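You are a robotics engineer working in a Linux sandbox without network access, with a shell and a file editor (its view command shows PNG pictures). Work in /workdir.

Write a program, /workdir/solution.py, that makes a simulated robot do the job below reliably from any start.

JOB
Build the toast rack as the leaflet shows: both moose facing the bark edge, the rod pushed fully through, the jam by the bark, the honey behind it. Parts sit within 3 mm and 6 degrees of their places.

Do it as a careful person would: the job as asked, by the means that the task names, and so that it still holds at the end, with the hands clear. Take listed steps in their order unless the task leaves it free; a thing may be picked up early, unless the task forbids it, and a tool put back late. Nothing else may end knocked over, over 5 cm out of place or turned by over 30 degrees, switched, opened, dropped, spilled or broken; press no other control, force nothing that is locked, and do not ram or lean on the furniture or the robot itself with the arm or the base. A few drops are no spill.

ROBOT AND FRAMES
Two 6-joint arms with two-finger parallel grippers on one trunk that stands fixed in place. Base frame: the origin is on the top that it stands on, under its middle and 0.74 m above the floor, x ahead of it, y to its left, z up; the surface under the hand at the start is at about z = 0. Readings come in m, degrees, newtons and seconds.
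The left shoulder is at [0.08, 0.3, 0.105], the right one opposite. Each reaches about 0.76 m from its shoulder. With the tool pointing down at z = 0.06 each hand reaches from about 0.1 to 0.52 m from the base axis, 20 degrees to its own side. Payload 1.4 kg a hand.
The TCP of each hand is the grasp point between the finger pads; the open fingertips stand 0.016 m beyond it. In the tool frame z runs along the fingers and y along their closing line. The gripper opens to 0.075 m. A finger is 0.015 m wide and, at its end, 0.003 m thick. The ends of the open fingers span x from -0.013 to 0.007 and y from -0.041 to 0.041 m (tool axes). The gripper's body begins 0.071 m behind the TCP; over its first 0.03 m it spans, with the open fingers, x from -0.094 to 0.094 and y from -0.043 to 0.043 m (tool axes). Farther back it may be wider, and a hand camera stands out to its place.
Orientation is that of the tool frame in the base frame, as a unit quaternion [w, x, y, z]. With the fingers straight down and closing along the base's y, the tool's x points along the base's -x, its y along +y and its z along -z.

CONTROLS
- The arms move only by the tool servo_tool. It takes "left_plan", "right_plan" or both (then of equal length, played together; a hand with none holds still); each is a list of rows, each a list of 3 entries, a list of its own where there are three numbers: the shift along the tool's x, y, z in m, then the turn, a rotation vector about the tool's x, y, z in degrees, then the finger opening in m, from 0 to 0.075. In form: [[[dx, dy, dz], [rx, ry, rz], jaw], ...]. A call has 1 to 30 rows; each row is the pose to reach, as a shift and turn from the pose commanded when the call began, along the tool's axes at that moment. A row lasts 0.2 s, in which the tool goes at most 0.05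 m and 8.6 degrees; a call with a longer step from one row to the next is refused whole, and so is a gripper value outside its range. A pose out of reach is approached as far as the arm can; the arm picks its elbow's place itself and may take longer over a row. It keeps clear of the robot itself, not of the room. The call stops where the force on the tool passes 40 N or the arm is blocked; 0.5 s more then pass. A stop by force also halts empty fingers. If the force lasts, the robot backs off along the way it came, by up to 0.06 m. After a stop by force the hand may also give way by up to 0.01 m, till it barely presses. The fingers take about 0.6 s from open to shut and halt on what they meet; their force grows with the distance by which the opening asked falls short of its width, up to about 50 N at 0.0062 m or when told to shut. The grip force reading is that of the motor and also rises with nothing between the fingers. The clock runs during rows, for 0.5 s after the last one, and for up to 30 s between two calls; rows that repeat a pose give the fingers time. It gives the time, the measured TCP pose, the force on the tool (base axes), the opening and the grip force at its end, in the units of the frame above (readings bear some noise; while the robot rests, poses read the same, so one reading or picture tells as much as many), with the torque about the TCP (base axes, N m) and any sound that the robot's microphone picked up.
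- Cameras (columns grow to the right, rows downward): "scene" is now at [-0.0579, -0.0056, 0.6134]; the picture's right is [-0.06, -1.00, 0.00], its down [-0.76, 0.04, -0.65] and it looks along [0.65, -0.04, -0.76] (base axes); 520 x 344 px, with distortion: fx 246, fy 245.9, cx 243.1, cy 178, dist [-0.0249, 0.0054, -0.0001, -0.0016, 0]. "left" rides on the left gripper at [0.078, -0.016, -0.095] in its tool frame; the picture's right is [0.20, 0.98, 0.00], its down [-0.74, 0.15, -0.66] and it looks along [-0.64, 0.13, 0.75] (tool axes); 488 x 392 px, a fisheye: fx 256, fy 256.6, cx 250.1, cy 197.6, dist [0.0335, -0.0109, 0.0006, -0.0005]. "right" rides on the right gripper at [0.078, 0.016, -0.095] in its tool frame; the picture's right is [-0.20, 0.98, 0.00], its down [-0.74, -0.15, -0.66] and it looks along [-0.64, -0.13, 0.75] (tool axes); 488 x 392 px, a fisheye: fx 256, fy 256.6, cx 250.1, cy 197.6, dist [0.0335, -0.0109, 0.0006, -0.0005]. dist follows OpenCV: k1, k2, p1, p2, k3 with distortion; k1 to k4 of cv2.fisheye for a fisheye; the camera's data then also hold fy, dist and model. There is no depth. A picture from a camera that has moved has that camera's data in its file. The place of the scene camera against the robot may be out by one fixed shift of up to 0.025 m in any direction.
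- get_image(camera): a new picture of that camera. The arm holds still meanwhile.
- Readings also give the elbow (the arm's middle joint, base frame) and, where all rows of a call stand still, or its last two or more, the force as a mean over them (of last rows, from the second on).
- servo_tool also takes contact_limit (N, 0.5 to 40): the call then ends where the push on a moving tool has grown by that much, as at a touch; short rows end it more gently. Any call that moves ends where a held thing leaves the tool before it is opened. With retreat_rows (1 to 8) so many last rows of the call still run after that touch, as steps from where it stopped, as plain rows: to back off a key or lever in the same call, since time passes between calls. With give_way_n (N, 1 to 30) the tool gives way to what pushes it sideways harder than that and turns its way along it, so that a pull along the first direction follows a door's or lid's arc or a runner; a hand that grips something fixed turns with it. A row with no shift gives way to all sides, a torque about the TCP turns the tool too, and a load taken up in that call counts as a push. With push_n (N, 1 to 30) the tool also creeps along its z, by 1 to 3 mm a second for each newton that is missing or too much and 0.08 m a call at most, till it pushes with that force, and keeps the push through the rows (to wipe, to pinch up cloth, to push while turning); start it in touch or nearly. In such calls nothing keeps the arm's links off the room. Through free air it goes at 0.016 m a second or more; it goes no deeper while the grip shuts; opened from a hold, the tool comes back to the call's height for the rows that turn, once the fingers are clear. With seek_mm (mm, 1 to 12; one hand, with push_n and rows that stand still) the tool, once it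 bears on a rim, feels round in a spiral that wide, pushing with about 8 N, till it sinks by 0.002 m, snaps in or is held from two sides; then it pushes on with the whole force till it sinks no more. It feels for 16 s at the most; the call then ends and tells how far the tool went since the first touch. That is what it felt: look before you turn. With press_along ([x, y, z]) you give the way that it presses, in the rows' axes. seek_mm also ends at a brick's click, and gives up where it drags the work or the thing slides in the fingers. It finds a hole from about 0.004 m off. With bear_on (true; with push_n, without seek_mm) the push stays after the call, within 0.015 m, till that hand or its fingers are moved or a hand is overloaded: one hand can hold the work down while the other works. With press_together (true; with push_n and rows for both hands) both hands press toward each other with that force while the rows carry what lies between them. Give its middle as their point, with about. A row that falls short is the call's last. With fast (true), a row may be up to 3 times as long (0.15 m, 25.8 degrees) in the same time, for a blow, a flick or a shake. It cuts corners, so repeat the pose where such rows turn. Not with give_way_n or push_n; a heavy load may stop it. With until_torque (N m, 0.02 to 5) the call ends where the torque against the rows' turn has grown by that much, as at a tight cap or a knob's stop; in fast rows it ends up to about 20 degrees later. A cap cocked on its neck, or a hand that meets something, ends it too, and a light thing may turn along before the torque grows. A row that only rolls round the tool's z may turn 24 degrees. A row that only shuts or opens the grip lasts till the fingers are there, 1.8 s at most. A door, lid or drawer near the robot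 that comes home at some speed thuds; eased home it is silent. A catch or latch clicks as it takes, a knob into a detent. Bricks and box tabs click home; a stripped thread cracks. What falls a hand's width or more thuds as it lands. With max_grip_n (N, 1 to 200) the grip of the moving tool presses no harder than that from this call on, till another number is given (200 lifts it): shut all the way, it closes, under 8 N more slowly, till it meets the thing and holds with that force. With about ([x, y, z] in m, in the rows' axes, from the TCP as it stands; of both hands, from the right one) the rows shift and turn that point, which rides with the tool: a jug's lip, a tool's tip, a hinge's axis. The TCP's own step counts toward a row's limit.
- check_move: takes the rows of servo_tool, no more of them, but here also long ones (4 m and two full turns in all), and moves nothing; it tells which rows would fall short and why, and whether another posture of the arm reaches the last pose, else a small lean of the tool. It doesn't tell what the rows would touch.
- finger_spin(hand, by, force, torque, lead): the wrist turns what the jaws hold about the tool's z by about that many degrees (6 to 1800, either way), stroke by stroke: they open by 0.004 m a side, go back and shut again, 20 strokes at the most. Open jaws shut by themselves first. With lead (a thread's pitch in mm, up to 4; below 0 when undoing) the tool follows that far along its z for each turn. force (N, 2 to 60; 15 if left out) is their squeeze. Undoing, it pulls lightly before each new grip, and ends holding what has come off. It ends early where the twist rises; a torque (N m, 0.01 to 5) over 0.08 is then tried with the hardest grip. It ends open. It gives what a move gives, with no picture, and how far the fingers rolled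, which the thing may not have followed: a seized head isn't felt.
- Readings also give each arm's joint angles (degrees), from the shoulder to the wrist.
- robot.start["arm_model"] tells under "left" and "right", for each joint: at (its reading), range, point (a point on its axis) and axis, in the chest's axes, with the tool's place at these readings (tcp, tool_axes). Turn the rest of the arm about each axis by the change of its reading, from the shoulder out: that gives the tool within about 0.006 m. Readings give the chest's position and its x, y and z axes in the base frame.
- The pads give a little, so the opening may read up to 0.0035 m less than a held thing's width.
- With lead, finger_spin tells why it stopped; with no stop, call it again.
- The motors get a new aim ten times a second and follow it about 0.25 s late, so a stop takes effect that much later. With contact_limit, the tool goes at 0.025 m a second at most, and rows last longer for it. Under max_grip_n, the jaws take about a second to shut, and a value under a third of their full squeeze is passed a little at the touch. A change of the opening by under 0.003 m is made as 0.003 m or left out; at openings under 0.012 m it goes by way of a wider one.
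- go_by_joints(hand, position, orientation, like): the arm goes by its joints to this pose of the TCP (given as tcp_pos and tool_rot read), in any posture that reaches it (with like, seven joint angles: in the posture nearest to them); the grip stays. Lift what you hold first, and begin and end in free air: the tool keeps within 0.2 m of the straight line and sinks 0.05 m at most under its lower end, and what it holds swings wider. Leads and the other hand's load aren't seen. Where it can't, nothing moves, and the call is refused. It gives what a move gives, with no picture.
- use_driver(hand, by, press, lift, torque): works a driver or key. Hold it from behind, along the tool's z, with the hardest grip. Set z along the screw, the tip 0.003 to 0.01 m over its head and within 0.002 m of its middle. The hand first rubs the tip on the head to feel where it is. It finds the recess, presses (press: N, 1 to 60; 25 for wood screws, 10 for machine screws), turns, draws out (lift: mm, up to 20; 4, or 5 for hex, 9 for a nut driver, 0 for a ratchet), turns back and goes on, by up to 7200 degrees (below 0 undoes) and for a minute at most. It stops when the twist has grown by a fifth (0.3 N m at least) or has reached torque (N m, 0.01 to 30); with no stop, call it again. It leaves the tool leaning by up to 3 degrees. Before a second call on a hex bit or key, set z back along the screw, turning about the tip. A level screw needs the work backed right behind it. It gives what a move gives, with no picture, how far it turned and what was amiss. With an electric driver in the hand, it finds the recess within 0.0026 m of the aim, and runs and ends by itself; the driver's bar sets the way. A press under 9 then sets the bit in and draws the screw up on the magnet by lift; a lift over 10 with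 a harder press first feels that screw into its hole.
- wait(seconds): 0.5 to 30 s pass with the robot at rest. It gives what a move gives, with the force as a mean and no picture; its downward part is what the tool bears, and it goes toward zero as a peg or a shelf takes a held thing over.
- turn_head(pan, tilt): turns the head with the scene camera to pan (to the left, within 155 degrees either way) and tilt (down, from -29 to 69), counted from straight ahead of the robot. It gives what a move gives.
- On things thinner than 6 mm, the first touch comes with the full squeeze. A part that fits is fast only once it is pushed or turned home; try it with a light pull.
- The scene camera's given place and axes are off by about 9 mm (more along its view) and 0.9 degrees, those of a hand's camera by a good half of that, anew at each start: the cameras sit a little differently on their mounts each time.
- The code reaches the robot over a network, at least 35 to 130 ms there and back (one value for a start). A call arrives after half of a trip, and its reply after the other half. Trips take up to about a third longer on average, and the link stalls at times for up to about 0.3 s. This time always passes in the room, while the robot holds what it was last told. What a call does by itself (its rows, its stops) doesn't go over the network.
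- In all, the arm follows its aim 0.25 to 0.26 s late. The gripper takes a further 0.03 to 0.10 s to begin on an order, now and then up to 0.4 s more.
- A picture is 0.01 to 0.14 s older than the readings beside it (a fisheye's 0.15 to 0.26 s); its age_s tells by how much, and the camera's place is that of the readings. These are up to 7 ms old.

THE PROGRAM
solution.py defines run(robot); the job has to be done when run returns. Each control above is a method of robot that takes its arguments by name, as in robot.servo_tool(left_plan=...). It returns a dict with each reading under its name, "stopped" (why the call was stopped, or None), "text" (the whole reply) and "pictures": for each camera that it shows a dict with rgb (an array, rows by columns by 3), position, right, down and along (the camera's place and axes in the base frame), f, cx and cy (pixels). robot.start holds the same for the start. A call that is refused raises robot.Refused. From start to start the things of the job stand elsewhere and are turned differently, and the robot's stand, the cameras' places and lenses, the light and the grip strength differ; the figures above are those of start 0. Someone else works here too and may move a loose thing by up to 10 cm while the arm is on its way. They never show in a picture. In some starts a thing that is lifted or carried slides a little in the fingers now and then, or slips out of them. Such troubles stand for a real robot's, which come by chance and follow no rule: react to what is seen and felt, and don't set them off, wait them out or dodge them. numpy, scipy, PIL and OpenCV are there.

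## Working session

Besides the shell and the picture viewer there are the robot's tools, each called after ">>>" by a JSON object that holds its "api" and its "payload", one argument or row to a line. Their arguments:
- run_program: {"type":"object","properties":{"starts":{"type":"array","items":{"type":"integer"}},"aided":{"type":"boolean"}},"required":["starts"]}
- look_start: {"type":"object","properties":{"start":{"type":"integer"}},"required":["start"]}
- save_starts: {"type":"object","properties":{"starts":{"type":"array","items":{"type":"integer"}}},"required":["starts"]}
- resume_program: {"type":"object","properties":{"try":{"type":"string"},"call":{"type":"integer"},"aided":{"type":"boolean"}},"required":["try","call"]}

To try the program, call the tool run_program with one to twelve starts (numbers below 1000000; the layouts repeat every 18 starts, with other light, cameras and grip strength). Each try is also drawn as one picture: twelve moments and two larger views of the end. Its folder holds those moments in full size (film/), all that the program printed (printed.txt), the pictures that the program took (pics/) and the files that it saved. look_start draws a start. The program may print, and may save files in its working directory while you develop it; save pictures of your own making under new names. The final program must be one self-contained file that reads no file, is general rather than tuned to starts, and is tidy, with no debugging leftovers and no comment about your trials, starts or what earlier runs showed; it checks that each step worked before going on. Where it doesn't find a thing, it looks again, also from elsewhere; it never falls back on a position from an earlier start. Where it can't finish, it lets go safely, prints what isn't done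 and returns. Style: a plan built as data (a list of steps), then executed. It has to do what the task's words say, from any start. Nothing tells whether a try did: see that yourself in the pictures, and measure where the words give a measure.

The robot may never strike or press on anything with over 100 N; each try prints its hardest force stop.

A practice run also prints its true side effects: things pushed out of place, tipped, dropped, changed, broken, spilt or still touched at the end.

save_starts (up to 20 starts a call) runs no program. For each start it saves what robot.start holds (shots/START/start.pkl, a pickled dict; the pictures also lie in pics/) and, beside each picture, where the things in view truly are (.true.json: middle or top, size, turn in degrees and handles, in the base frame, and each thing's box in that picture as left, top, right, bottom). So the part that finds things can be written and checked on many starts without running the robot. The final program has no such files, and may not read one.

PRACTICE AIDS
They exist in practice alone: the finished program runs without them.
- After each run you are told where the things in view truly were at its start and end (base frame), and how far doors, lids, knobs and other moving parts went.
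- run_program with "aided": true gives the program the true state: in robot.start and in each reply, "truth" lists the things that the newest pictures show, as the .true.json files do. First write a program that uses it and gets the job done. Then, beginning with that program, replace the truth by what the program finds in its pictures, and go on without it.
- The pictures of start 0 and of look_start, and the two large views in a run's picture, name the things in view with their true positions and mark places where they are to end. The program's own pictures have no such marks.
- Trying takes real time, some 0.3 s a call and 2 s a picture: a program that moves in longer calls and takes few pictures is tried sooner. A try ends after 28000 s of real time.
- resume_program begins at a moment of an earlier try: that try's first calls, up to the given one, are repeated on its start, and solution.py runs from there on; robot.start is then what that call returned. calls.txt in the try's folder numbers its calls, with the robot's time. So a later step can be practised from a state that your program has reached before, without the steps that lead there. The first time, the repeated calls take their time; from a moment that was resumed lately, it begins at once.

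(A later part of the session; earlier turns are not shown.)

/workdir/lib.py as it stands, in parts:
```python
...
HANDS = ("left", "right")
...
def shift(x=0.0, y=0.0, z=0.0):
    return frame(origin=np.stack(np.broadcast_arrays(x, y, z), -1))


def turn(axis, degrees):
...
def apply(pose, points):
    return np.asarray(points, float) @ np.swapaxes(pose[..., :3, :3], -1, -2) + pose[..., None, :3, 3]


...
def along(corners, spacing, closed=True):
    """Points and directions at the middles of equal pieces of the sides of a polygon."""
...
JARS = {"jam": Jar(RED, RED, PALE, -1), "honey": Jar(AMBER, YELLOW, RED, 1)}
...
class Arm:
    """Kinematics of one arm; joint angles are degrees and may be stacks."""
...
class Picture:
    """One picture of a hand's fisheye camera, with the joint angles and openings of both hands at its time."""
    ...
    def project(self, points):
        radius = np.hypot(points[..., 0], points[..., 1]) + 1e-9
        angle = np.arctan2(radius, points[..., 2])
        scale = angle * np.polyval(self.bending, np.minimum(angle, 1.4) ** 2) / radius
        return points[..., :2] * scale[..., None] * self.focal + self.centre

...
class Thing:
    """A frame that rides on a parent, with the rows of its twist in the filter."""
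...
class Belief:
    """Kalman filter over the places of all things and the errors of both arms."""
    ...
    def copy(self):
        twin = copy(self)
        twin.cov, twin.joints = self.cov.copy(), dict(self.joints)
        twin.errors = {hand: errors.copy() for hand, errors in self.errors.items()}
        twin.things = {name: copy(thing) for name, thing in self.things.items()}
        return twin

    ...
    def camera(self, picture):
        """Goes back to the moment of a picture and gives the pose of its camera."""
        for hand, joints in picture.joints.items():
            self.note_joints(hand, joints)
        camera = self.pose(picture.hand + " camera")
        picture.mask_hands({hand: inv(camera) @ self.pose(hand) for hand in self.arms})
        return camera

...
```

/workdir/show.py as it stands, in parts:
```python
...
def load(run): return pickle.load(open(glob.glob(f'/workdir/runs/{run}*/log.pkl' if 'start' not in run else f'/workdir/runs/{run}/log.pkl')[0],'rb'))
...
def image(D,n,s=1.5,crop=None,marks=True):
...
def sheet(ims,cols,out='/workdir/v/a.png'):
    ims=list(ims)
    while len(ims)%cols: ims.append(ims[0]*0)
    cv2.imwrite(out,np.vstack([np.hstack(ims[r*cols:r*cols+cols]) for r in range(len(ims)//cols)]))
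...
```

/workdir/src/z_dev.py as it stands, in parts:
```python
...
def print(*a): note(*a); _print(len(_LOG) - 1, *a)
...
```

>>> {"api": "run_program", "payload": {
  "starts": [28,29,30,31],
  "aided": true
}}

```text
start 28: the program ran to its end; ended at 532 s after 308 calls; force stops 0; side effects: none; picture: runs/016_start28/film.png
truly, at the start (base frame, m): slotted maple block middle [0.343, 0.008, 0.017], turned -72.0 degrees; moose end panel middle [0.357, 0.348, 0.065], turned -91.0 degrees; small fir divider middle [0.353, -0.216, 0.058], turned -88.0 degrees; medium fir divider middle [0.438, -0.213, 0.068], turned -88.0 degrees; tall fir divider middle [0.439, 0.23, 0.078], turned -91.0 degrees; medium fir divider middle [0.442, -0.329, 0.068], turned -88.0 degrees; small fir divider middle [0.358, -0.332, 0.058], turned -88.0 degrees; moose end panel middle [0.354, 0.232, 0.065], turned -91.0 degrees; brass tie rod middle [0.256, -0.278, 0.027], turned -88.0 degrees; mini jam jar middle [0.157, 0.266, 0.025], turned -161.0 degrees; mini honey jar middle [0.273, 0.407, 0.035], turned -129.0 degrees; fir parts board middle [0.35, -0.274, 0.014], turned -88.0 degrees; moose parts board middle [0.351, 0.291, 0.013], turned -91.0 degrees; leaflet middle [0.599, 0.009, 0.133], turned -88.0 degrees; cracker pack middle [0.28, -0.637, 0.011], turned -88.0 degrees; marshmallow pack middle [0.18, -0.653, 0.012], turned -94.0 degrees
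truly, at the end (base frame, m): slotted maple block middle [0.343, 0.008, 0.017], turned -72.0 degrees; moose end panel middle [0.331, 0.049, 0.073], turned 18.0 degrees; small fir divider middle [0.378, -0.153, 0.022], turned -95.0 degrees; medium fir divider middle [0.438, -0.213, 0.068], turned -88.0 degrees; tall fir divider middle [0.439, 0.23, 0.078], turned -91.0 degrees; medium fir divider middle [0.442, -0.329, 0.068], turned -88.0 degrees; small fir divider middle [0.339, 0.024, 0.066], turned 18.0 degrees; moose end panel middle [0.354, 0.233, 0.065], turned -92.0 degrees; brass tie rod middle [0.256, -0.278, 0.027], turned -88.0 degrees; mini jam jar middle [0.157, 0.266, 0.025], turned -161.0 degrees; mini honey jar middle [0.273, 0.407, 0.035], turned -129.0 degrees; moose parts board middle [0.351, 0.291, 0.013], turned -91.0 degrees; fir parts board middle [0.35, -0.274, 0.014], turned -88.0 degrees; cracker pack middle [0.28, -0.637, 0.011], turned -88.0 degrees; marshmallow pack middle [0.18, -0.653, 0.012], turned -94.0 degrees; milk chocolate middle [0.095, -0.655, 0.008], turned -87.0 degrees
98 DROP first moose [401.7 208.5 156.3]
98 Setback at 'set a moose into slot 1, facing the bark': the first moose slipped out of the left hand
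200 DROP second small fir [ 404.7 -184.3  194. ]
200 Setback at 'set a small fir into slot 2': the second small fir slipped out of the right hand
270 DROP first small fir [ 415.6 -162.6  138.5]
270 Setback at 'set a small fir into slot 6': the first small fir slipped out of the right hand
288 Setback at 'set a small fir into slot 6': no grip picks the first small fir up
290 Setback at 'set a small fir into slot 6': no grip picks the first small fir up
292 Setback at 'set a small fir into slot 6': no grip picks the first small fir up
294 Setback at 'set a small fir into slot 6': no grip picks the first small fir up
296 Setback at 'set a small fir into slot 6': no grip picks the first small fir up
298 Setback at 'set a small fir into slot 6': no grip picks the first small fir up
300 Setback at 'set a small fir into slot 6': no grip picks the first small fir up
302 Setback at 'set a small fir into slot 6': no grip picks the first small fir up
304 Setback at 'set a small fir into slot 6': no grip picks the first small fir up
308 Not done: set a small fir into slot 6; set a medium fir into slot 3; set a medium fir into slot 5; set the tall fir into slot 4; set a moose into slot 7, facing the bark; thread the rod through the panels; push the rod home; set the jam into the well by the bark; set the honey into the well behind it; look the rack over; take the hands away
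cpu 52 calls 309 time 532

start 29: the program ran to its end; ended at 554 s after 328 calls; force stops 0; side effects: none; picture: runs/016_start29/film.png
truly, at the start (base frame, m): slotted maple block middle [0.315, 0.115, 0.017], turned -90.0 degrees; moose end panel middle [0.33, 0.454, 0.065], turned -89.0 degrees; small fir divider middle [0.332, -0.11, 0.058], turned -83.0 degrees; medium fir divider middle [0.416, -0.1, 0.068], turned -83.0 degrees; tall fir divider middle [0.417, 0.34, 0.078], turned -89.0 degrees; medium fir divider middle [0.43, -0.215, 0.068], turned -83.0 degrees; small fir divider middle [0.346, -0.225, 0.058], turned -83.0 degrees; moose end panel middle [0.332, 0.338, 0.065], turned -89.0 degrees; brass tie rod middle [0.24, -0.179, 0.027], turned -83.0 degrees; mini jam jar middle [0.212, 0.242, 0.025], turned 87.0 degrees; mini honey jar middle [0.474, 0.379, 0.029], turned 134.0 degrees; moose parts board middle [0.326, 0.396, 0.013], turned -89.0 degrees; fir parts board middle [0.334, -0.168, 0.014], turned -83.0 degrees; cracker pack middle [0.28, -0.537, 0.011], turned -88.0 degrees; marshmallow pack middle [0.18, -0.553, 0.012], turned -94.0 degrees; brown pizza box left lid wing middle [0.383, -0.662, 0.002], turned to 0.0 degrees (shut 90.0, open 0.0)
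truly, at the end (base frame, m): slotted maple block middle [0.315, 0.115, 0.017], turned -90.0 degrees; moose end panel middle [0.33, 0.454, 0.065], turned -89.0 degrees; small fir divider middle [0.316, 0.131, 0.066], turned 0.0 degrees; medium fir divider middle [0.316, 0.054, 0.076], turned -1.0 degrees; tall fir divider middle [0.448, 0.124, 0.003], turned 80.0 degrees; medium fir divider middle [0.316, 0.106, 0.076], turned 179.0 degrees; small fir divider middle [0.316, 0.027, 0.066], turned 180.0 degrees; moose end panel middle [0.316, 0.157, 0.073], turned 0.0 degrees; brass tie rod middle [0.242, -0.179, 0.027], turned -84.0 degrees; mini jam jar middle [0.212, 0.242, 0.025], turned 87.0 degrees; mini honey jar middle [0.474, 0.379, 0.029], turned 134.0 degrees; moose parts board middle [0.326, 0.396, 0.013], turned -89.0 degrees; cracker pack middle [0.28, -0.537, 0.011], turned -88.0 degrees; marshmallow pack middle [0.18, -0.553, 0.012], turned -94.0 degrees; fir parts board middle [0.335, -0.168, 0.014], turned -84.0 degrees; milk chocolate middle [0.095, -0.555, 0.008], turned -87.0 degrees
truly, parts that move: brown pizza box left lid wing turns from 90 (shut) to 0 (open) degrees: 0 at the start, 0 to 0 on the way, 0 at the end; brown pizza box left back ear turns from 90 (shut) to 0 (open) degrees: 0 at the start, 0 to 0 on the way, 0 at the end; brown pizza box left side turns from 90 (shut) to 0 (open) degrees: 0 at the start, 0 to 0 on the way, 0 at the end
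196 DROP first medium fir [419.8 -63.6 107.1]
196 Setback at 'set a medium fir into slot 5': the first medium fir slipped out of the right hand
224 Setback at 'set a medium fir into slot 5': the first medium fir slipped out of the right hand
290 DROP tall fir [332.   83.1 141.1]
290 Setback at 'set the tall fir into slot 4': the tall fir slipped out of the left hand
308 Setback at 'set the tall fir into slot 4': no grip picks the tall fir up
310 Setback at 'set the tall fir into slot 4': no grip picks the tall fir up
312 Setback at 'set the tall fir into slot 4': no grip picks the tall fir up
314 Setback at 'set the tall fir into slot 4': no grip picks the tall fir up
316 Setback at 'set the tall fir into slot 4': no grip picks the tall fir up
318 Setback at 'set the tall fir into slot 4': no grip picks the tall fir up
320 Setback at 'set the tall fir into slot 4': no grip picks the tall fir up
322 Setback at 'set the tall fir into slot 4': no grip picks the tall fir up
324 Setback at 'set the tall fir into slot 4': no grip picks the tall fir up
328 Not done: set the tall fir into slot 4; set a moose into slot 7, facing the bark; thread the rod through the panels; push the rod home; set the jam into the well by the bark; set the honey into the well behind it; look the rack over; take the hands away
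cpu 51 calls 329 time 554

start 30: the program ran to its end; ended at 421 s after 252 calls; force stops 0; side effects: none; picture: runs/016_start30/film.png
truly, at the start (base frame, m): slotted maple block middle [0.336, 0.046, 0.017], turned -94.0 degrees; moose end panel middle [0.34, 0.398, 0.065], turned -90.0 degrees; small fir divider middle [0.34, -0.164, 0.058], turned -90.0 degrees; medium fir divider middle [0.425, -0.164, 0.068], turned -90.0 degrees; tall fir divider middle [0.425, 0.282, 0.078], turned -90.0 degrees; medium fir divider middle [0.425, -0.28, 0.068], turned -90.0 degrees; small fir divider middle [0.34, -0.28, 0.058], turned -90.0 degrees; moose end panel middle [0.34, 0.282, 0.065], turned -90.0 degrees; brass tie rod middle [0.241, -0.222, 0.027], turned -90.0 degrees; mini jam jar middle [0.146, 0.177, 0.025], turned 58.0 degrees; mini honey jar middle [0.46, 0.187, 0.025], turned 160.0 degrees; moose parts board middle [0.335, 0.34, 0.013], turned -90.0 degrees; fir parts board middle [0.335, -0.222, 0.014], turned -90.0 degrees; leaflet middle [0.615, 0.052, 0.133], turned -92.0 degrees; cracker pack middle [0.28, -0.587, 0.011], turned -88.0 degrees; marshmallow pack middle [0.18, -0.603, 0.012], turned -94.0 degrees
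truly, at the end (base frame, m): slotted maple block middle [0.336, 0.046, 0.017], turned -94.0 degrees; moose end panel middle [0.34, 0.088, 0.073], turned -4.0 degrees; small fir divider middle [0.331, -0.041, 0.066], turned 176.0 degrees; medium fir divider middle [0.415, 0.04, 0.029], turned -130.0 degrees; medium fir divider middle [0.336, 0.037, 0.076], turned 175.0 degrees; small fir divider middle [0.338, 0.063, 0.066], turned 176.0 degrees; moose end panel middle [0.34, 0.282, 0.065], turned -90.0 degrees; brass tie rod middle [0.241, -0.222, 0.027], turned -90.0 degrees; mini jam jar middle [0.146, 0.177, 0.025], turned 58.0 degrees; mini honey jar middle [0.46, 0.187, 0.025], turned 160.0 degrees; moose parts board middle [0.335, 0.34, 0.013], turned -90.0 degrees; fir parts board middle [0.335, -0.222, 0.014], turned -90.0 degrees; cracker pack middle [0.28, -0.587, 0.011], turned -88.0 degrees; marshmallow pack middle [0.18, -0.603, 0.012], turned -94.0 degrees; milk chocolate middle [0.095, -0.605, 0.008], turned -87.0 degrees; brown pizza box left back ear middle [0.276, -0.702, 0.002], turned to 0.0 degrees (shut 90.0, open 0.0)
truly, parts that move: brown pizza box left back ear turns from 90 (shut) to 0 (open) degrees: 0 at the start, 0 to 0 on the way, 0 at the end
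147 DROP first small fir [298.3 -71.1 113.1]
147 Setback at 'set a small fir into slot 6': row 1 steps farther than a row can; nothing moved
210 DROP first medium fir [416.5 -19.1 160.6]
210 Setback at 'set a medium fir into slot 5': the first medium fir slipped out of the right hand
229 Setback at 'set a medium fir into slot 5': no grip picks the first medium fir up
231 Setback at 'set a medium fir into slot 5': no grip picks the first medium fir up
233 Setback at 'set a medium fir into slot 5': no grip picks the first medium fir up
235 Setback at 'set a medium fir into slot 5': no grip picks the first medium fir up
237 Setback at 'set a medium fir into slot 5': no grip picks the first medium fir up
239 Setback at 'set a medium fir into slot 5': no grip picks the first medium fir up
241 Setback at 'set a medium fir into slot 5': no grip picks the first medium fir up
243 Setback at 'set a medium fir into slot 5': no grip picks the first medium fir up
245 Setback at 'set a medium fir into slot 5': no grip picks the first medium fir up
247 Setback at 'set a medium fir into slot 5': no grip picks the first medium fir up
251 Not done: set a medium fir into slot 5; set the tall fir into slot 4; set a moose into slot 7, facing the bark; thread the rod through the panels; push the rod home; set the jam into the well by the bark; set the honey into the well behind it; look the rack over; take the hands away
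cpu 40 calls 252 time 421

start 31: the program ran to its end; ended at 1530 s after 945 calls; force stops 0; side effects: none; picture: runs/016_start31/film.png
truly, at the start (base frame, m): slotted maple block middle [0.332, 0.011, 0.017], turned -64.0 degrees; moose end panel middle [0.34, 0.351, 0.065], turned -90.0 degrees; small fir divider middle [0.33, -0.216, 0.058], turned -86.0 degrees; medium fir divider middle [0.415, -0.21, 0.068], turned -86.0 degrees; tall fir divider middle [0.426, 0.235, 0.078], turned -90.0 degrees; medium fir divider middle [0.422, -0.326, 0.068], turned -86.0 degrees; small fir divider middle [0.337, -0.331, 0.058], turned -86.0 degrees; moose end panel middle [0.341, 0.235, 0.065], turned -90.0 degrees; brass tie rod middle [0.235, -0.28, 0.027], turned -86.0 degrees; mini jam jar middle [0.264, 0.204, 0.035], turned -145.0 degrees; mini honey jar middle [0.383, 0.31, 0.035], turned -177.0 degrees; moose parts board middle [0.336, 0.293, 0.013], turned -90.0 degrees; fir parts board middle [0.329, -0.274, 0.014], turned -86.0 degrees; leaflet middle [0.6, 0.004, 0.133], turned -95.0 degrees; cracker pack middle [0.28, -0.637, 0.011], turned -88.0 degrees; marshmallow pack middle [0.18, -0.653, 0.012], turned -94.0 degrees
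truly, at the end (base frame, m): slotted maple block middle [0.309, 0.059, 0.017], turned -63.0 degrees; moose end panel middle [0.292, 0.098, 0.073], turned 27.0 degrees; small fir divider middle [0.35, -0.018, 0.066], turned -153.0 degrees; medium fir divider middle [0.339, 0.005, 0.076], turned -153.0 degrees; tall fir divider middle [0.327, 0.028, 0.086], turned -153.0 degrees; medium fir divider middle [0.315, 0.052, 0.076], turned -153.0 degrees; small fir divider middle [0.303, 0.074, 0.066], turned -153.0 degrees; moose end panel middle [0.362, -0.041, 0.073], turned 27.0 degrees; brass tie rod middle [0.329, 0.023, 0.044], turned -63.0 degrees; mini jam jar middle [0.24, 0.133, 0.045], turned -1.0 degrees; mini honey jar middle [0.382, 0.332, 0.035], turned 180.0 degrees; moose parts board middle [0.334, 0.319, 0.013], turned -94.0 degrees; fir parts board middle [0.332, -0.253, 0.014], turned -105.0 degrees; cracker pack middle [0.28, -0.637, 0.011], turned -88.0 degrees; marshmallow pack middle [0.18, -0.653, 0.012], turned -94.0 degrees; milk chocolate middle [0.095, -0.655, 0.008], turned -87.0 degrees
truly, parts that move: brown pizza box left back ear turns from 90 (shut) to 0 (open) degrees: 0 at the start, 0 to 0 on the way, 0 at the end; brown pizza box left lid wing turns from 90 (shut) to 0 (open) degrees: 0 at the start, 0 to 0 on the way, 0 at the end
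123 DROP second small fir [ 363.4 -160.6  131. ]
123 Setback at 'set a small fir into slot 2': the second small fir slipped out of the right hand
226 Setback at 'set a small fir into slot 6': the first small fir was not where it had been
242 DROP first small fir [ 314.4 -214.7   83.9]
303 Setback at 'set a small fir into slot 6': the first small fir does not stand right
349 Setback at 'set a small fir into slot 6': the block was not where it had been
410 Setback at 'set a medium fir into slot 3': the second medium fir was not where it had been
502 Setback at 'set the tall fir into slot 4': the tall fir was not where it had been
542 DROP second moose [365.7 204.7 119.6]
542 Setback at 'set a moose into slot 7, facing the bark': the second moose slipped out of the left hand
638 DROP rod [ 292.2 -238.6   91.6]
638 Setback at 'thread the rod through the panels': the rod slipped out of the right hand
767 Setback at 'set the jam into the well by the bark': the jam was not where it had been
782 DROP jam [251.3 172.9  93.2]
782 Setback at 'set the jam into the well by the bark': the jam slipped out of the left hand
839 Setback at 'set the jam into the well by the bark': the right hand found no clear way
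943 Setback at 'set the honey into the well behind it': the left hand met something on its way
945 Not done: set the honey into the well behind it; look the rack over; take the hands away
cpu 129 calls 946 time 1530
```

```bash
cd /workdir; sort -n /tmp/mem.txt | tail -1; python show.py 016_start31 notes 115 420 | grep -vE "hover|# at |# before|# down|way in" | cut -c1-170
```

```text
1259
118 # shut 5.1
123 # DROP second small fir [ 363.4 -160.6  131. ]
123 # Setback at 'set a small fir into slot 2': the second small fir slipped out of the right hand
141 # loose second small fir [ 349.7 -194.8   25. ] True [ 345.1 -203.4   31.7] [-0.5  0.2 -0.9] [-0.3 -0.9  0. ] None
141 # take second small fir 1 right [40.9  0.   8.4] [-1.   0.  -0.2] 6.0 None
159 # shut 4.9
160 # pass [422.8  73.6 173.6] left [ 0.  0. 70.] [ 0.2  0.  -1. ] block
164 # shown ['second small fir']
172 # shut 5.1
189 # upright [ 0.2  0.9 -1.2  0.2 -0.3 -0.1] [0.5, -1.7, 9.0]
193 # placed second small fir ['second small fir'] [ 0.2  0.  -0.3 -0.4  0.4 -0.1]
193 # take first small fir 1 right [ 0.  0. 46.] [-0.4  0.  -0.9] 6.0 block
226 # loose first small fir [ 344.6 -201.3   25. ] True [ 313.4 -219.4   59. ] [1.  0.  0.2] [-0.2 -0.   1. ] None
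226 # Setback at 'set a small fir into slot 6': the first small fir was not where it had been
228 # take first small fir 1 right [ 0.  0. 46.] [-0.4  0.  -0.9] 6.0 block
237 # shut 5.3
242 # DROP first small fir [ 314.4 -214.7   83.9]
255 # second opinion []
258 # second opinion []
274 # STOP 20 (right hand): the force on the tool changed by as much as []
274 # upright [ 6.5 -1.6  9.2  0.2 -1.4  0.3] [-1.6, -1.9, 1.8]
276 # again ['block'] [ 7.3 -2.1  9.4  0.  -1.6  0.2]
290 # STOP 8 (right hand): the force on the tool changed by as much as  []
291 # STOP 19 (right hand): the force on the tool changed by as much as []
291 # upright [ 0.8 -0.5  9.2 -0.3  0.6  0.2] [-1.6, -1.2, 0.8]
293 # again ['block', 'first small fir'] [-3.6 -0.7  3.8 -0.1 -0.7  0.2]
297 # placed first small fir [] [-0. -0.  0.  0.  0.  0.]
303 # Setback at 'set a small fir into slot 6': the first small fir does not stand right
305 # take first small fir 1 right [ 0.  0. 46.] [-0.4  0.  -0.9] 6.0 block
321 # shut 5.3
349 # Setback at 'set a small fir into slot 6': the block was not where it had been
358 # second opinion ['first small fir']
361 # second opinion ['first small fir']
371 # upright [ 0.  -0.  -0.6 -0.4 -0.2  0.2] [0.7, 1.2, 8.1]
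375 # placed first small fir ['first small fir'] [-0.1  0.1  0.5  0.1 -0.2  0.3]
375 # take second medium fir 1 right [ 0.  0. 64.] [ 0.4  0.  -0.9] 6.0 block
410 # Setback at 'set a medium fir into slot 3': the second medium fir was not where it had been
412 # take second medium fir 1 right [ 0.  0. 64.] [-0.4  0.  -0.9] 6.0 block
420 # shut 5.1
```

```bash
cd /workdir && cat > moved.py <<'EOF'
"""moved.py RUN: when did the big things move (aided runs)"""
from show import *
D=load(sys.argv[1]); last={}
for n,(name,k,r) in enumerate(D['log']):
    for t in r.get('truth',[]):
        if any(w in t['name'] for w in (sys.argv[2:] or ('board','block','jar','leaflet'))):
            v=np.r_[np.array(t['centre'])*1000,t['yaw'],t['tilt']]; o=last.get(t['name'])
            if o is not None and (np.abs(v-o[1])[:3].max()>1.5 or ('jar' not in t['name'] and abs(v-o[1])[3]>1.5)): print(o[0],'->',n,t['name'],o[1],v)
            last[t['name']]=n,v
EOF
python moved.py 016_start31 | head -40
```

```text
241 -> 242 fir parts board [ 329. -274.   14.  -86.    0.] [ 330. -274.   14.  -88.    0.]
242 -> 243 slotted maple block [332.  11.  17. -64.   0.] [330.  21.  17. -64.   0.]
242 -> 243 fir parts board [ 330. -274.   14.  -88.    0.] [ 332. -253.   14. -105.    0.]
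249 -> 250 slotted maple block [330.  21.  17. -64.   0.] [327.  34.  17. -64.   0.]
249 -> 250 mini jam jar [ 264.  204.   35. -145.    0.] [ 264.  206.   35. -145.    0.]
249 -> 250 mini honey jar [ 383.  310.   35. -177.    0.] [ 383.  312.   35. -177.    0.]
249 -> 250 moose parts board [336. 293.  13. -90.   0.] [336. 295.  13. -90.   0.]
255 -> 256 slotted maple block [327.  34.  17. -64.   0.] [326.  36.  17. -64.   0.]
255 -> 256 mini jam jar [ 264.  206.   35. -145.    0.] [ 263.  208.   35. -145.    0.]
255 -> 256 mini honey jar [ 383.  312.   35. -177.    0.] [ 383.  314.   35. -177.    0.]
255 -> 256 moose parts board [336. 295.  13. -90.   0.] [336. 297.  13. -90.   0.]
260 -> 261 slotted maple block [326.  36.  17. -64.   0.] [324.  39.  17. -63.   0.]
260 -> 261 mini jam jar [ 263.  208.   35. -145.    0.] [ 263.  212.   35. -146.    0.]
260 -> 261 mini honey jar [ 383.  314.   35. -177.    0.] [ 382.  316.   35. -177.    0.]
260 -> 261 moose parts board [336. 297.  13. -90.   0.] [335. 300.  13. -91.   0.]
263 -> 264 slotted maple block [324.  40.  17. -63.   0.] [313.  56.  17. -63.   0.]
263 -> 264 mini jam jar [ 263.  212.   35. -146.    0.] [ 258.  229.   34. -148.    0.]
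263 -> 264 mini honey jar [ 382.  316.   35. -177.    0.] [ 382.  329.   34. -180.    0.]
263 -> 264 moose parts board [335. 300.  13. -91.   0.] [334. 315.  13. -93.   0.]
266 -> 267 slotted maple block [313.  56.  17. -63.   0.] [311.  58.  17. -63.   0.]
266 -> 267 mini jam jar [ 258.  230.   35. -148.    0.] [ 258.  232.   35. -148.    0.]
777 -> 778 mini jam jar [ 257.  233.   35. -148.    0.] [ 257.  233.   55. -148.    0.]
778 -> 779 mini jam jar [ 257.  233.   55. -148.    0.] [ 255.  174.   93. -153.    4.]
779 -> 780 mini jam jar [ 255.  174.   93. -153.    4.] [189. 180.  22.  42.  90.]
780 -> 781 mini jam jar [189. 180.  22.  42.  90.] [154. 149.  22.  42.  90.]
822 -> 823 mini jam jar [154. 149.  21.  41.  90.] [154. 148.  42.  45.  90.]
823 -> 824 mini jam jar [154. 148.  42.  45.  90.] [ 300. -145.  160. -166.   68.]
839 -> 840 mini jam jar [ 299. -146.  160. -166.   67.] [ 308.  -50.  193. -166.   67.]
842 -> 843 mini jam jar [ 308.  -50.  194. -166.   67.] [239. 133.  76.  -1.   2.]
845 -> 846 mini jam jar [239. 132.  76.  -1.   2.] [240. 133.  62.  -1.   2.]
848 -> 849 mini jam jar [240. 133.  62.  -1.   2.] [240. 133.  45.  -1.   2.]
```

```bash
cd /workdir && for r in 28 29 30; do python show.py 016_start$r notes | grep -E "loose|take.*(0\.[0-9]+|None)|pass|Setback|shut|STOP" | grep -v "no grip" | uniq -f1 | cut -c1-170 | grep -vE "shut (4|5)\.|force on the tool changed"; echo; done; python - <<'EOF'
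from show import *
ims=[]
for r in (28,29,30):
    D=load(f'016_start{r}'); e=[e for e in D['ev'] if e['kind']=='loose'][-1]
    ims+=[image(D,p[0],1.1) for p in e['pics']][:3]
sheet(ims,3)
EOF
```

```text
76 # loose jam [157.4 270.2  25. ] True [159.3 264.5  25.3] [-0.  1. -0.] [0. 0. 1.] None
85 # loose honey [275.1 414.8  25. ] True [275.1 407.1  36.1] [-0.  1. -0.] [0. 0. 1.] None
85 # take first moose 1 left [ 0.  0. 49.] [ 0.3  0.  -1. ] 6.0 block
98 # Setback at 'set a moose into slot 1, facing the bark': the first moose slipped out of the left hand
116 # loose first moose [518.  329.9  25. ] False
125 # loose first moose [363.6 153.   25. ] False
134 # loose first moose [426.3 238.1  25. ] True [376.6 167.1  29.7] [0.3 0.1 0.9] [-0.8 -0.5  0.3] None
134 # take first moose 1 right [-24.7   0.   76.5] [ 0.3 -0.  -0.9] 6.0 None
144 # pass [253.  -33.3 193.6] left [-18.9   0.   -7.4] [1.  0.  0.2] None
158 # pass [329.   -9.1 176.8] right [ 0.  0. 49.] [ 0.4  0.  -0.9] block
187 # take second small fir 1 right [ 0.  0. 70.] [ 0.3  0.  -1. ] 6.0 block
200 # Setback at 'set a small fir into slot 2': the second small fir slipped out of the right hand
218 # loose second small fir [ 309.1 -154.5   25. ] True [ 307.6 -161.1   26.2] [ 0.3  0.1 -0.9] [-0.5 -0.8 -0.3] None
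218 # take second small fir 1 right [ -0.  -11.6  -9.5] [0. 1. 0.] 40.0 None
226 # shut 38.9
227 # pass [356.8 -13.7 153.1] left [ 0.  0. 70.] [ 0.3  0.  -1. ] block
256 # take first small fir 1 right [ 0.  0. 46.] [-0.4  0.  -0.9] 6.0 block
270 # Setback at 'set a small fir into slot 6': the first small fir slipped out of the right hand
288 # loose first small fir [ 383.  -157.8   25. ] True [ 379.6 -156.8   20.4] [-0.2 -0.3 -0.9] [-1.   0.2  0.2] None
288 # take first small fir 0.0 left [ 0.  0. 46.] [-0.3  0.  -0.9] 6.0 block

77 # loose jam [216.  238.9  25. ] True [211.6 241.3  26.6] [-0. -1. -0.] [-0.  0. -1.] None
86 # loose honey [462.4 372.8  25. ] True [471.3 381.3  27.4] [-1.   0.   0.3] [ 0.3 -0.   1. ] None
86 # take second moose 1 left [ 0.  0. 49.] [ 0.3  0.  -0.9] 6.0 block
107 # take first small fir 1 left [ 0.  0. 70.] [ 0.4  0.  -0.9] 6.0 block
131 # take second small fir 1 right [ 0.  0. 46.] [-0.4  0.  -0.9] 6.0 block
159 # take second medium fir 1 right [ 0.  0. 58.] [-0.5  0.  -0.9] 6.0 block
183 # take first medium fir 1 right [ 0.  0. 64.] [-0.4  0.  -0.9] 6.0 block
196 # Setback at 'set a medium fir into slot 5': the first medium fir slipped out of the right hand
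214 # loose first medium fir [ 429.1 -172.2   25. ] True [ 422.3 -182.3   27.4] [-0. -0. -1.] [-0.4 -0.9  0. ] None
214 # take first medium fir 1 right [  0.  -10.5  48.5] [-0.   1.   0.2] 56.2 None
222 # shut 54.6
223 # pass [199.6  63.7 189. ] left [ 0.  0. 76.] [-0.3  0.  -0.9] block
224 # STOP 8 (right hand): the held thing left the tool; the commanded  []
224 # Setback at 'set a medium fir into slot 5': the first medium fir slipped out of the right hand
242 # loose first medium fir [ 412.8 -138.3   25. ] True [ 404.8 -149.1   24.4] [-0.4 -0.   0.9] [-0.4 -0.9 -0.2] None
242 # take first medium fir 1 right [ 0.  12.3 -7.3] [-0.  -1.  -0.2] 40.0 None
250 # shut 38.9
251 # pass [330.4   1.3 164.2] left [ 0.  0. 64.] [-0.4  0.  -0.9] block
277 # take tall fir 1 left [ 0.  0. 82.] [-0.3  0.  -1. ] 6.0 block
290 # Setback at 'set the tall fir into slot 4': the tall fir slipped out of the left hand
308 # loose tall fir [425.6 126.9  25. ] True [449.  125.3   0.1] [ 0. -0.  1.] [ 1.  -0.2 -0. ] None
308 # take tall fir 0.0 left [ 0.  0. 46.] [-0.3  0.  -0.9] 6.0 moose board

76 # loose jam [143.5 180.3  25. ] True [143.3 177.2  24.8] [0. 1. 0.] [ 0. -0.  1.] None
85 # loose honey [446.1 181.2  25. ] True [460.1 183.3  22. ] [-0.  1.  0.] [ 0. -0.  1.] None
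85 # take first moose 1 left [ 0.  0. 49.] [ 0.1  0.  -1. ] 6.0 block
109 # take second small fir 1 right [ 0.  0. 70.] [-0.4  0.  -0.9] 6.0 block
134 # take first small fir 1 right [ 0.  0. 46.] [-0.4  0.  -0.9] 6.0 block
147 # Setback at 'set a small fir into slot 6': row 1 steps farther than a row can; nothing moved
173 # take second medium fir 1 right [ 0.  0. 64.] [-0.3  0.  -0.9] 6.0 block
197 # take first medium fir 1 right [ 0.  0. 64.] [-0.4  0.  -0.9] 6.0 block
210 # Setback at 'set a medium fir into slot 5': the first medium fir slipped out of the right hand
229 # loose first medium fir [410.8  36.8  25. ] True [411.5  35.7  28.1] [ 0.5 -0.1  0.9] [-0.6  0.7  0.4] None
229 # take first medium fir 0.0 left [ 0.  0. 46.] [-0.3  0.  -0.9] 6.0 moose board
```

View /workdir/v/a.png

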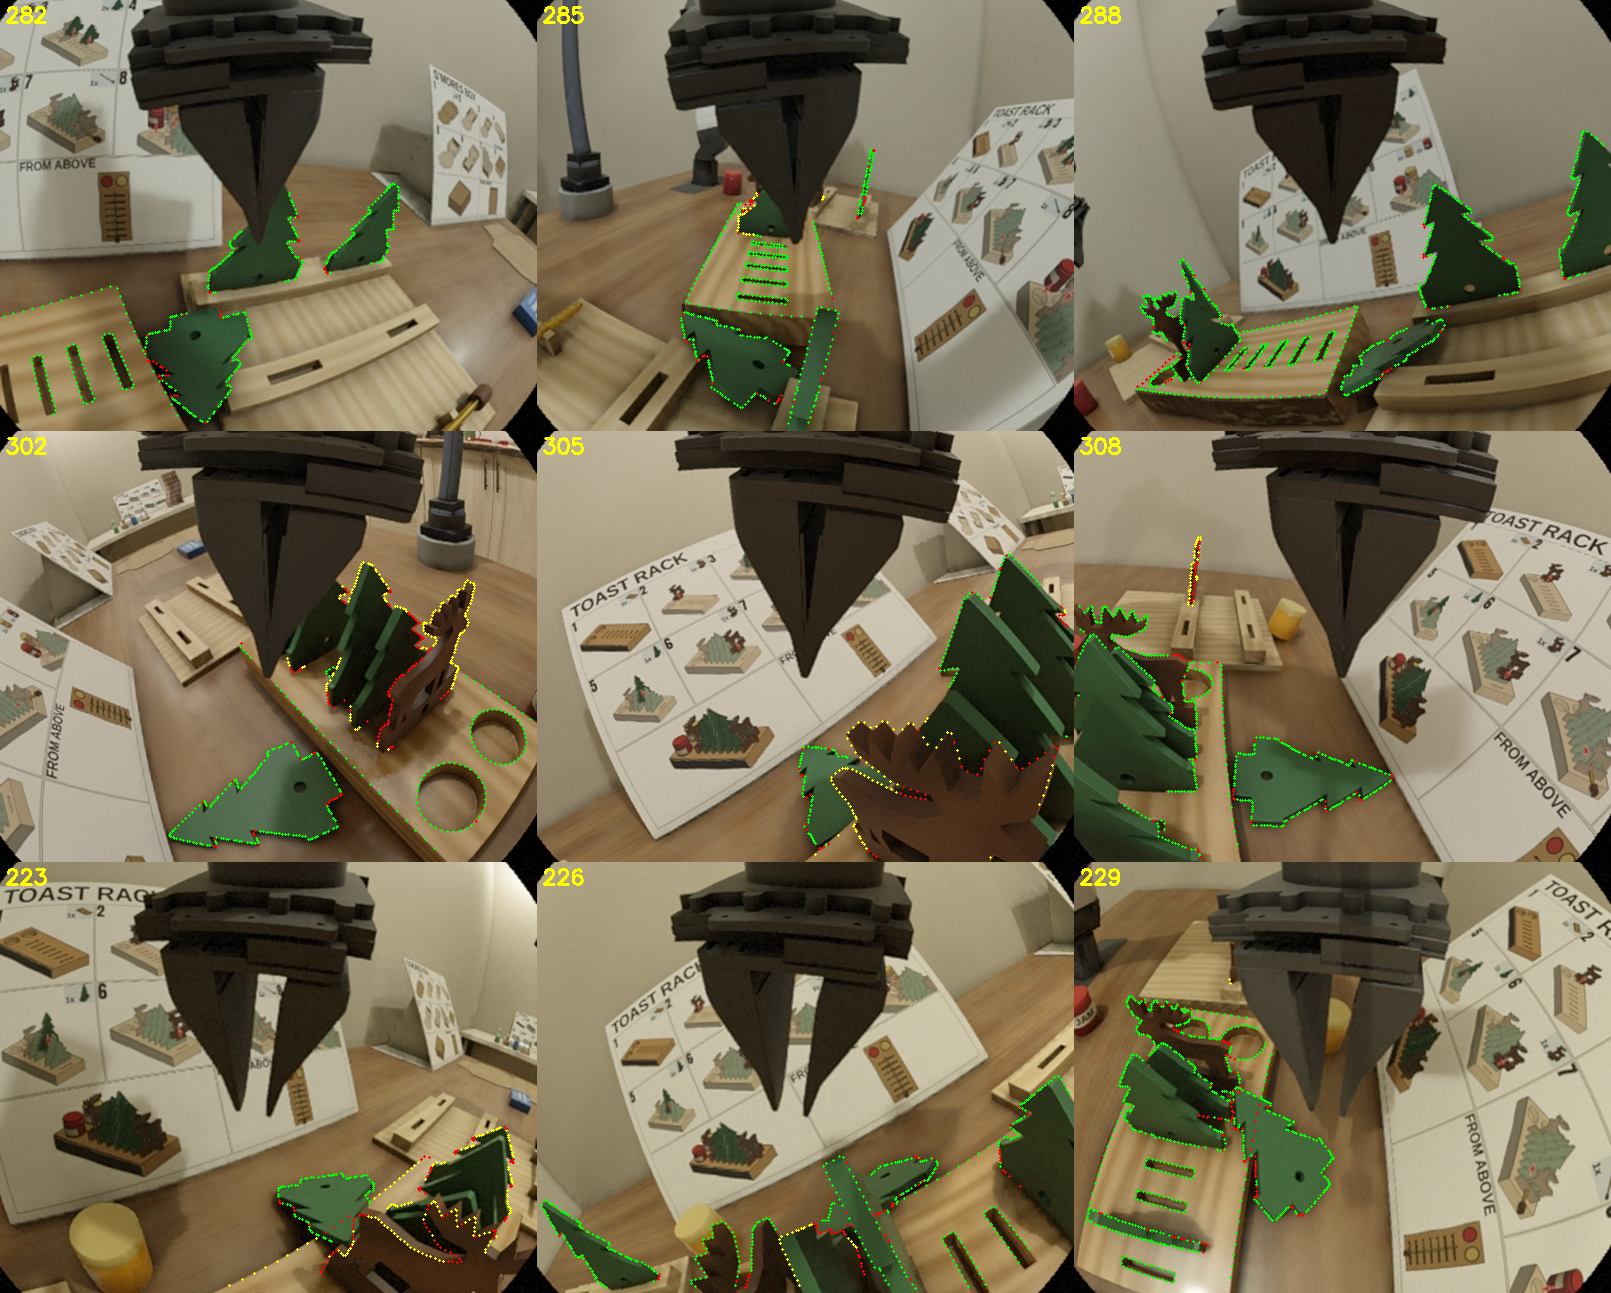

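```bash
cd /workdir && cat > lo.py <<'EOF'
"""load 'loose' events (belief + pictures) offline"""
from show import *
import lib
from lib import *
lib.note=lambda *a:None; lib.FORCE_CORNER=0
def belief_of(S):
    arms={h:Arm(S['start'],h) for h in HANDS}; b=Belief(arms); b.cov,b.errors,b.joints=S['cov'].copy(),{h:v.copy() for h,v in S['errors'].items()},dict(S['joints'])
    b.things={n:Thing(p,l,JARS.get(s) or vars(lib).get(s or ''),r) for n,(p,l,s,r) in S['things'].items()}; return b
def pictures_of(D,e): return [Picture(D['log'][n][2]['pictures'][h],h,q,g) for n,h,q,g in e['pics']]
def survey_pics(D,b=10**9):
    out={}
    for e in D['ev']:
        if e['kind']=='fit' and e['pic']<=b: out[e['pic']]=(e['pic'],e['hand'],e['joints'],e['gap'])
    return list(out.values())
def truth_at(D,n,word):
    out=None
    for name,k,r in D['log'][:n+1]:
        T=[t for t in r.get('truth',[]) if word in t['name']]
        out=T or out
    return out
EOF
python - <<'EOF'
from lo import *
ims=[]
for r in (28,30):
    D=load(f'016_start{r}'); e=[e for e in D['ev'] if e['kind']=='loose'][-1]; b=belief_of(e['state']); t=truth_at(D,999,'leaflet')[0]; print(t['centre'],t['size'],t['yaw'])
    L=shift(t['centre'][0]*1000,t['centre'][1]*1000,0)@turn('z',t['yaw']+90)
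    ps=[p for p in survey_pics(D,70)][4:]
    for p in (e['pics'][::2]+ps[2:14:5])[:4]:
        P=Picture(D['log'][p[0]][2]['pictures'][p[1]],*p[1:]); C=b.camera(P); im=cv2.resize((255*(P.rgb[:,:,::-1]/255)**.7).astype(np.uint8),None,fx=1,fy=1)
        pts=along([(-96.5,-210,0),(-96.5,210,0),(-96.5+159,210,265),(-96.5+159,-210,265)],6)[0]
        for x in P.project(apply(inv(C)@L,pts)): cv2.circle(im,tuple(np.round(x).astype(int).tolist()),1,(0,0,255),-1)
        ims.append(cv2.resize(im[::-1,::-1],None,fx=.85,fy=.85))
sheet(ims,4)
EOF
```

```text
[0.599, 0.009, 0.133] [0.42, 0.193, 0.265] -88.0
[0.615, 0.052, 0.133] [0.42, 0.193, 0.265] -92.0
```

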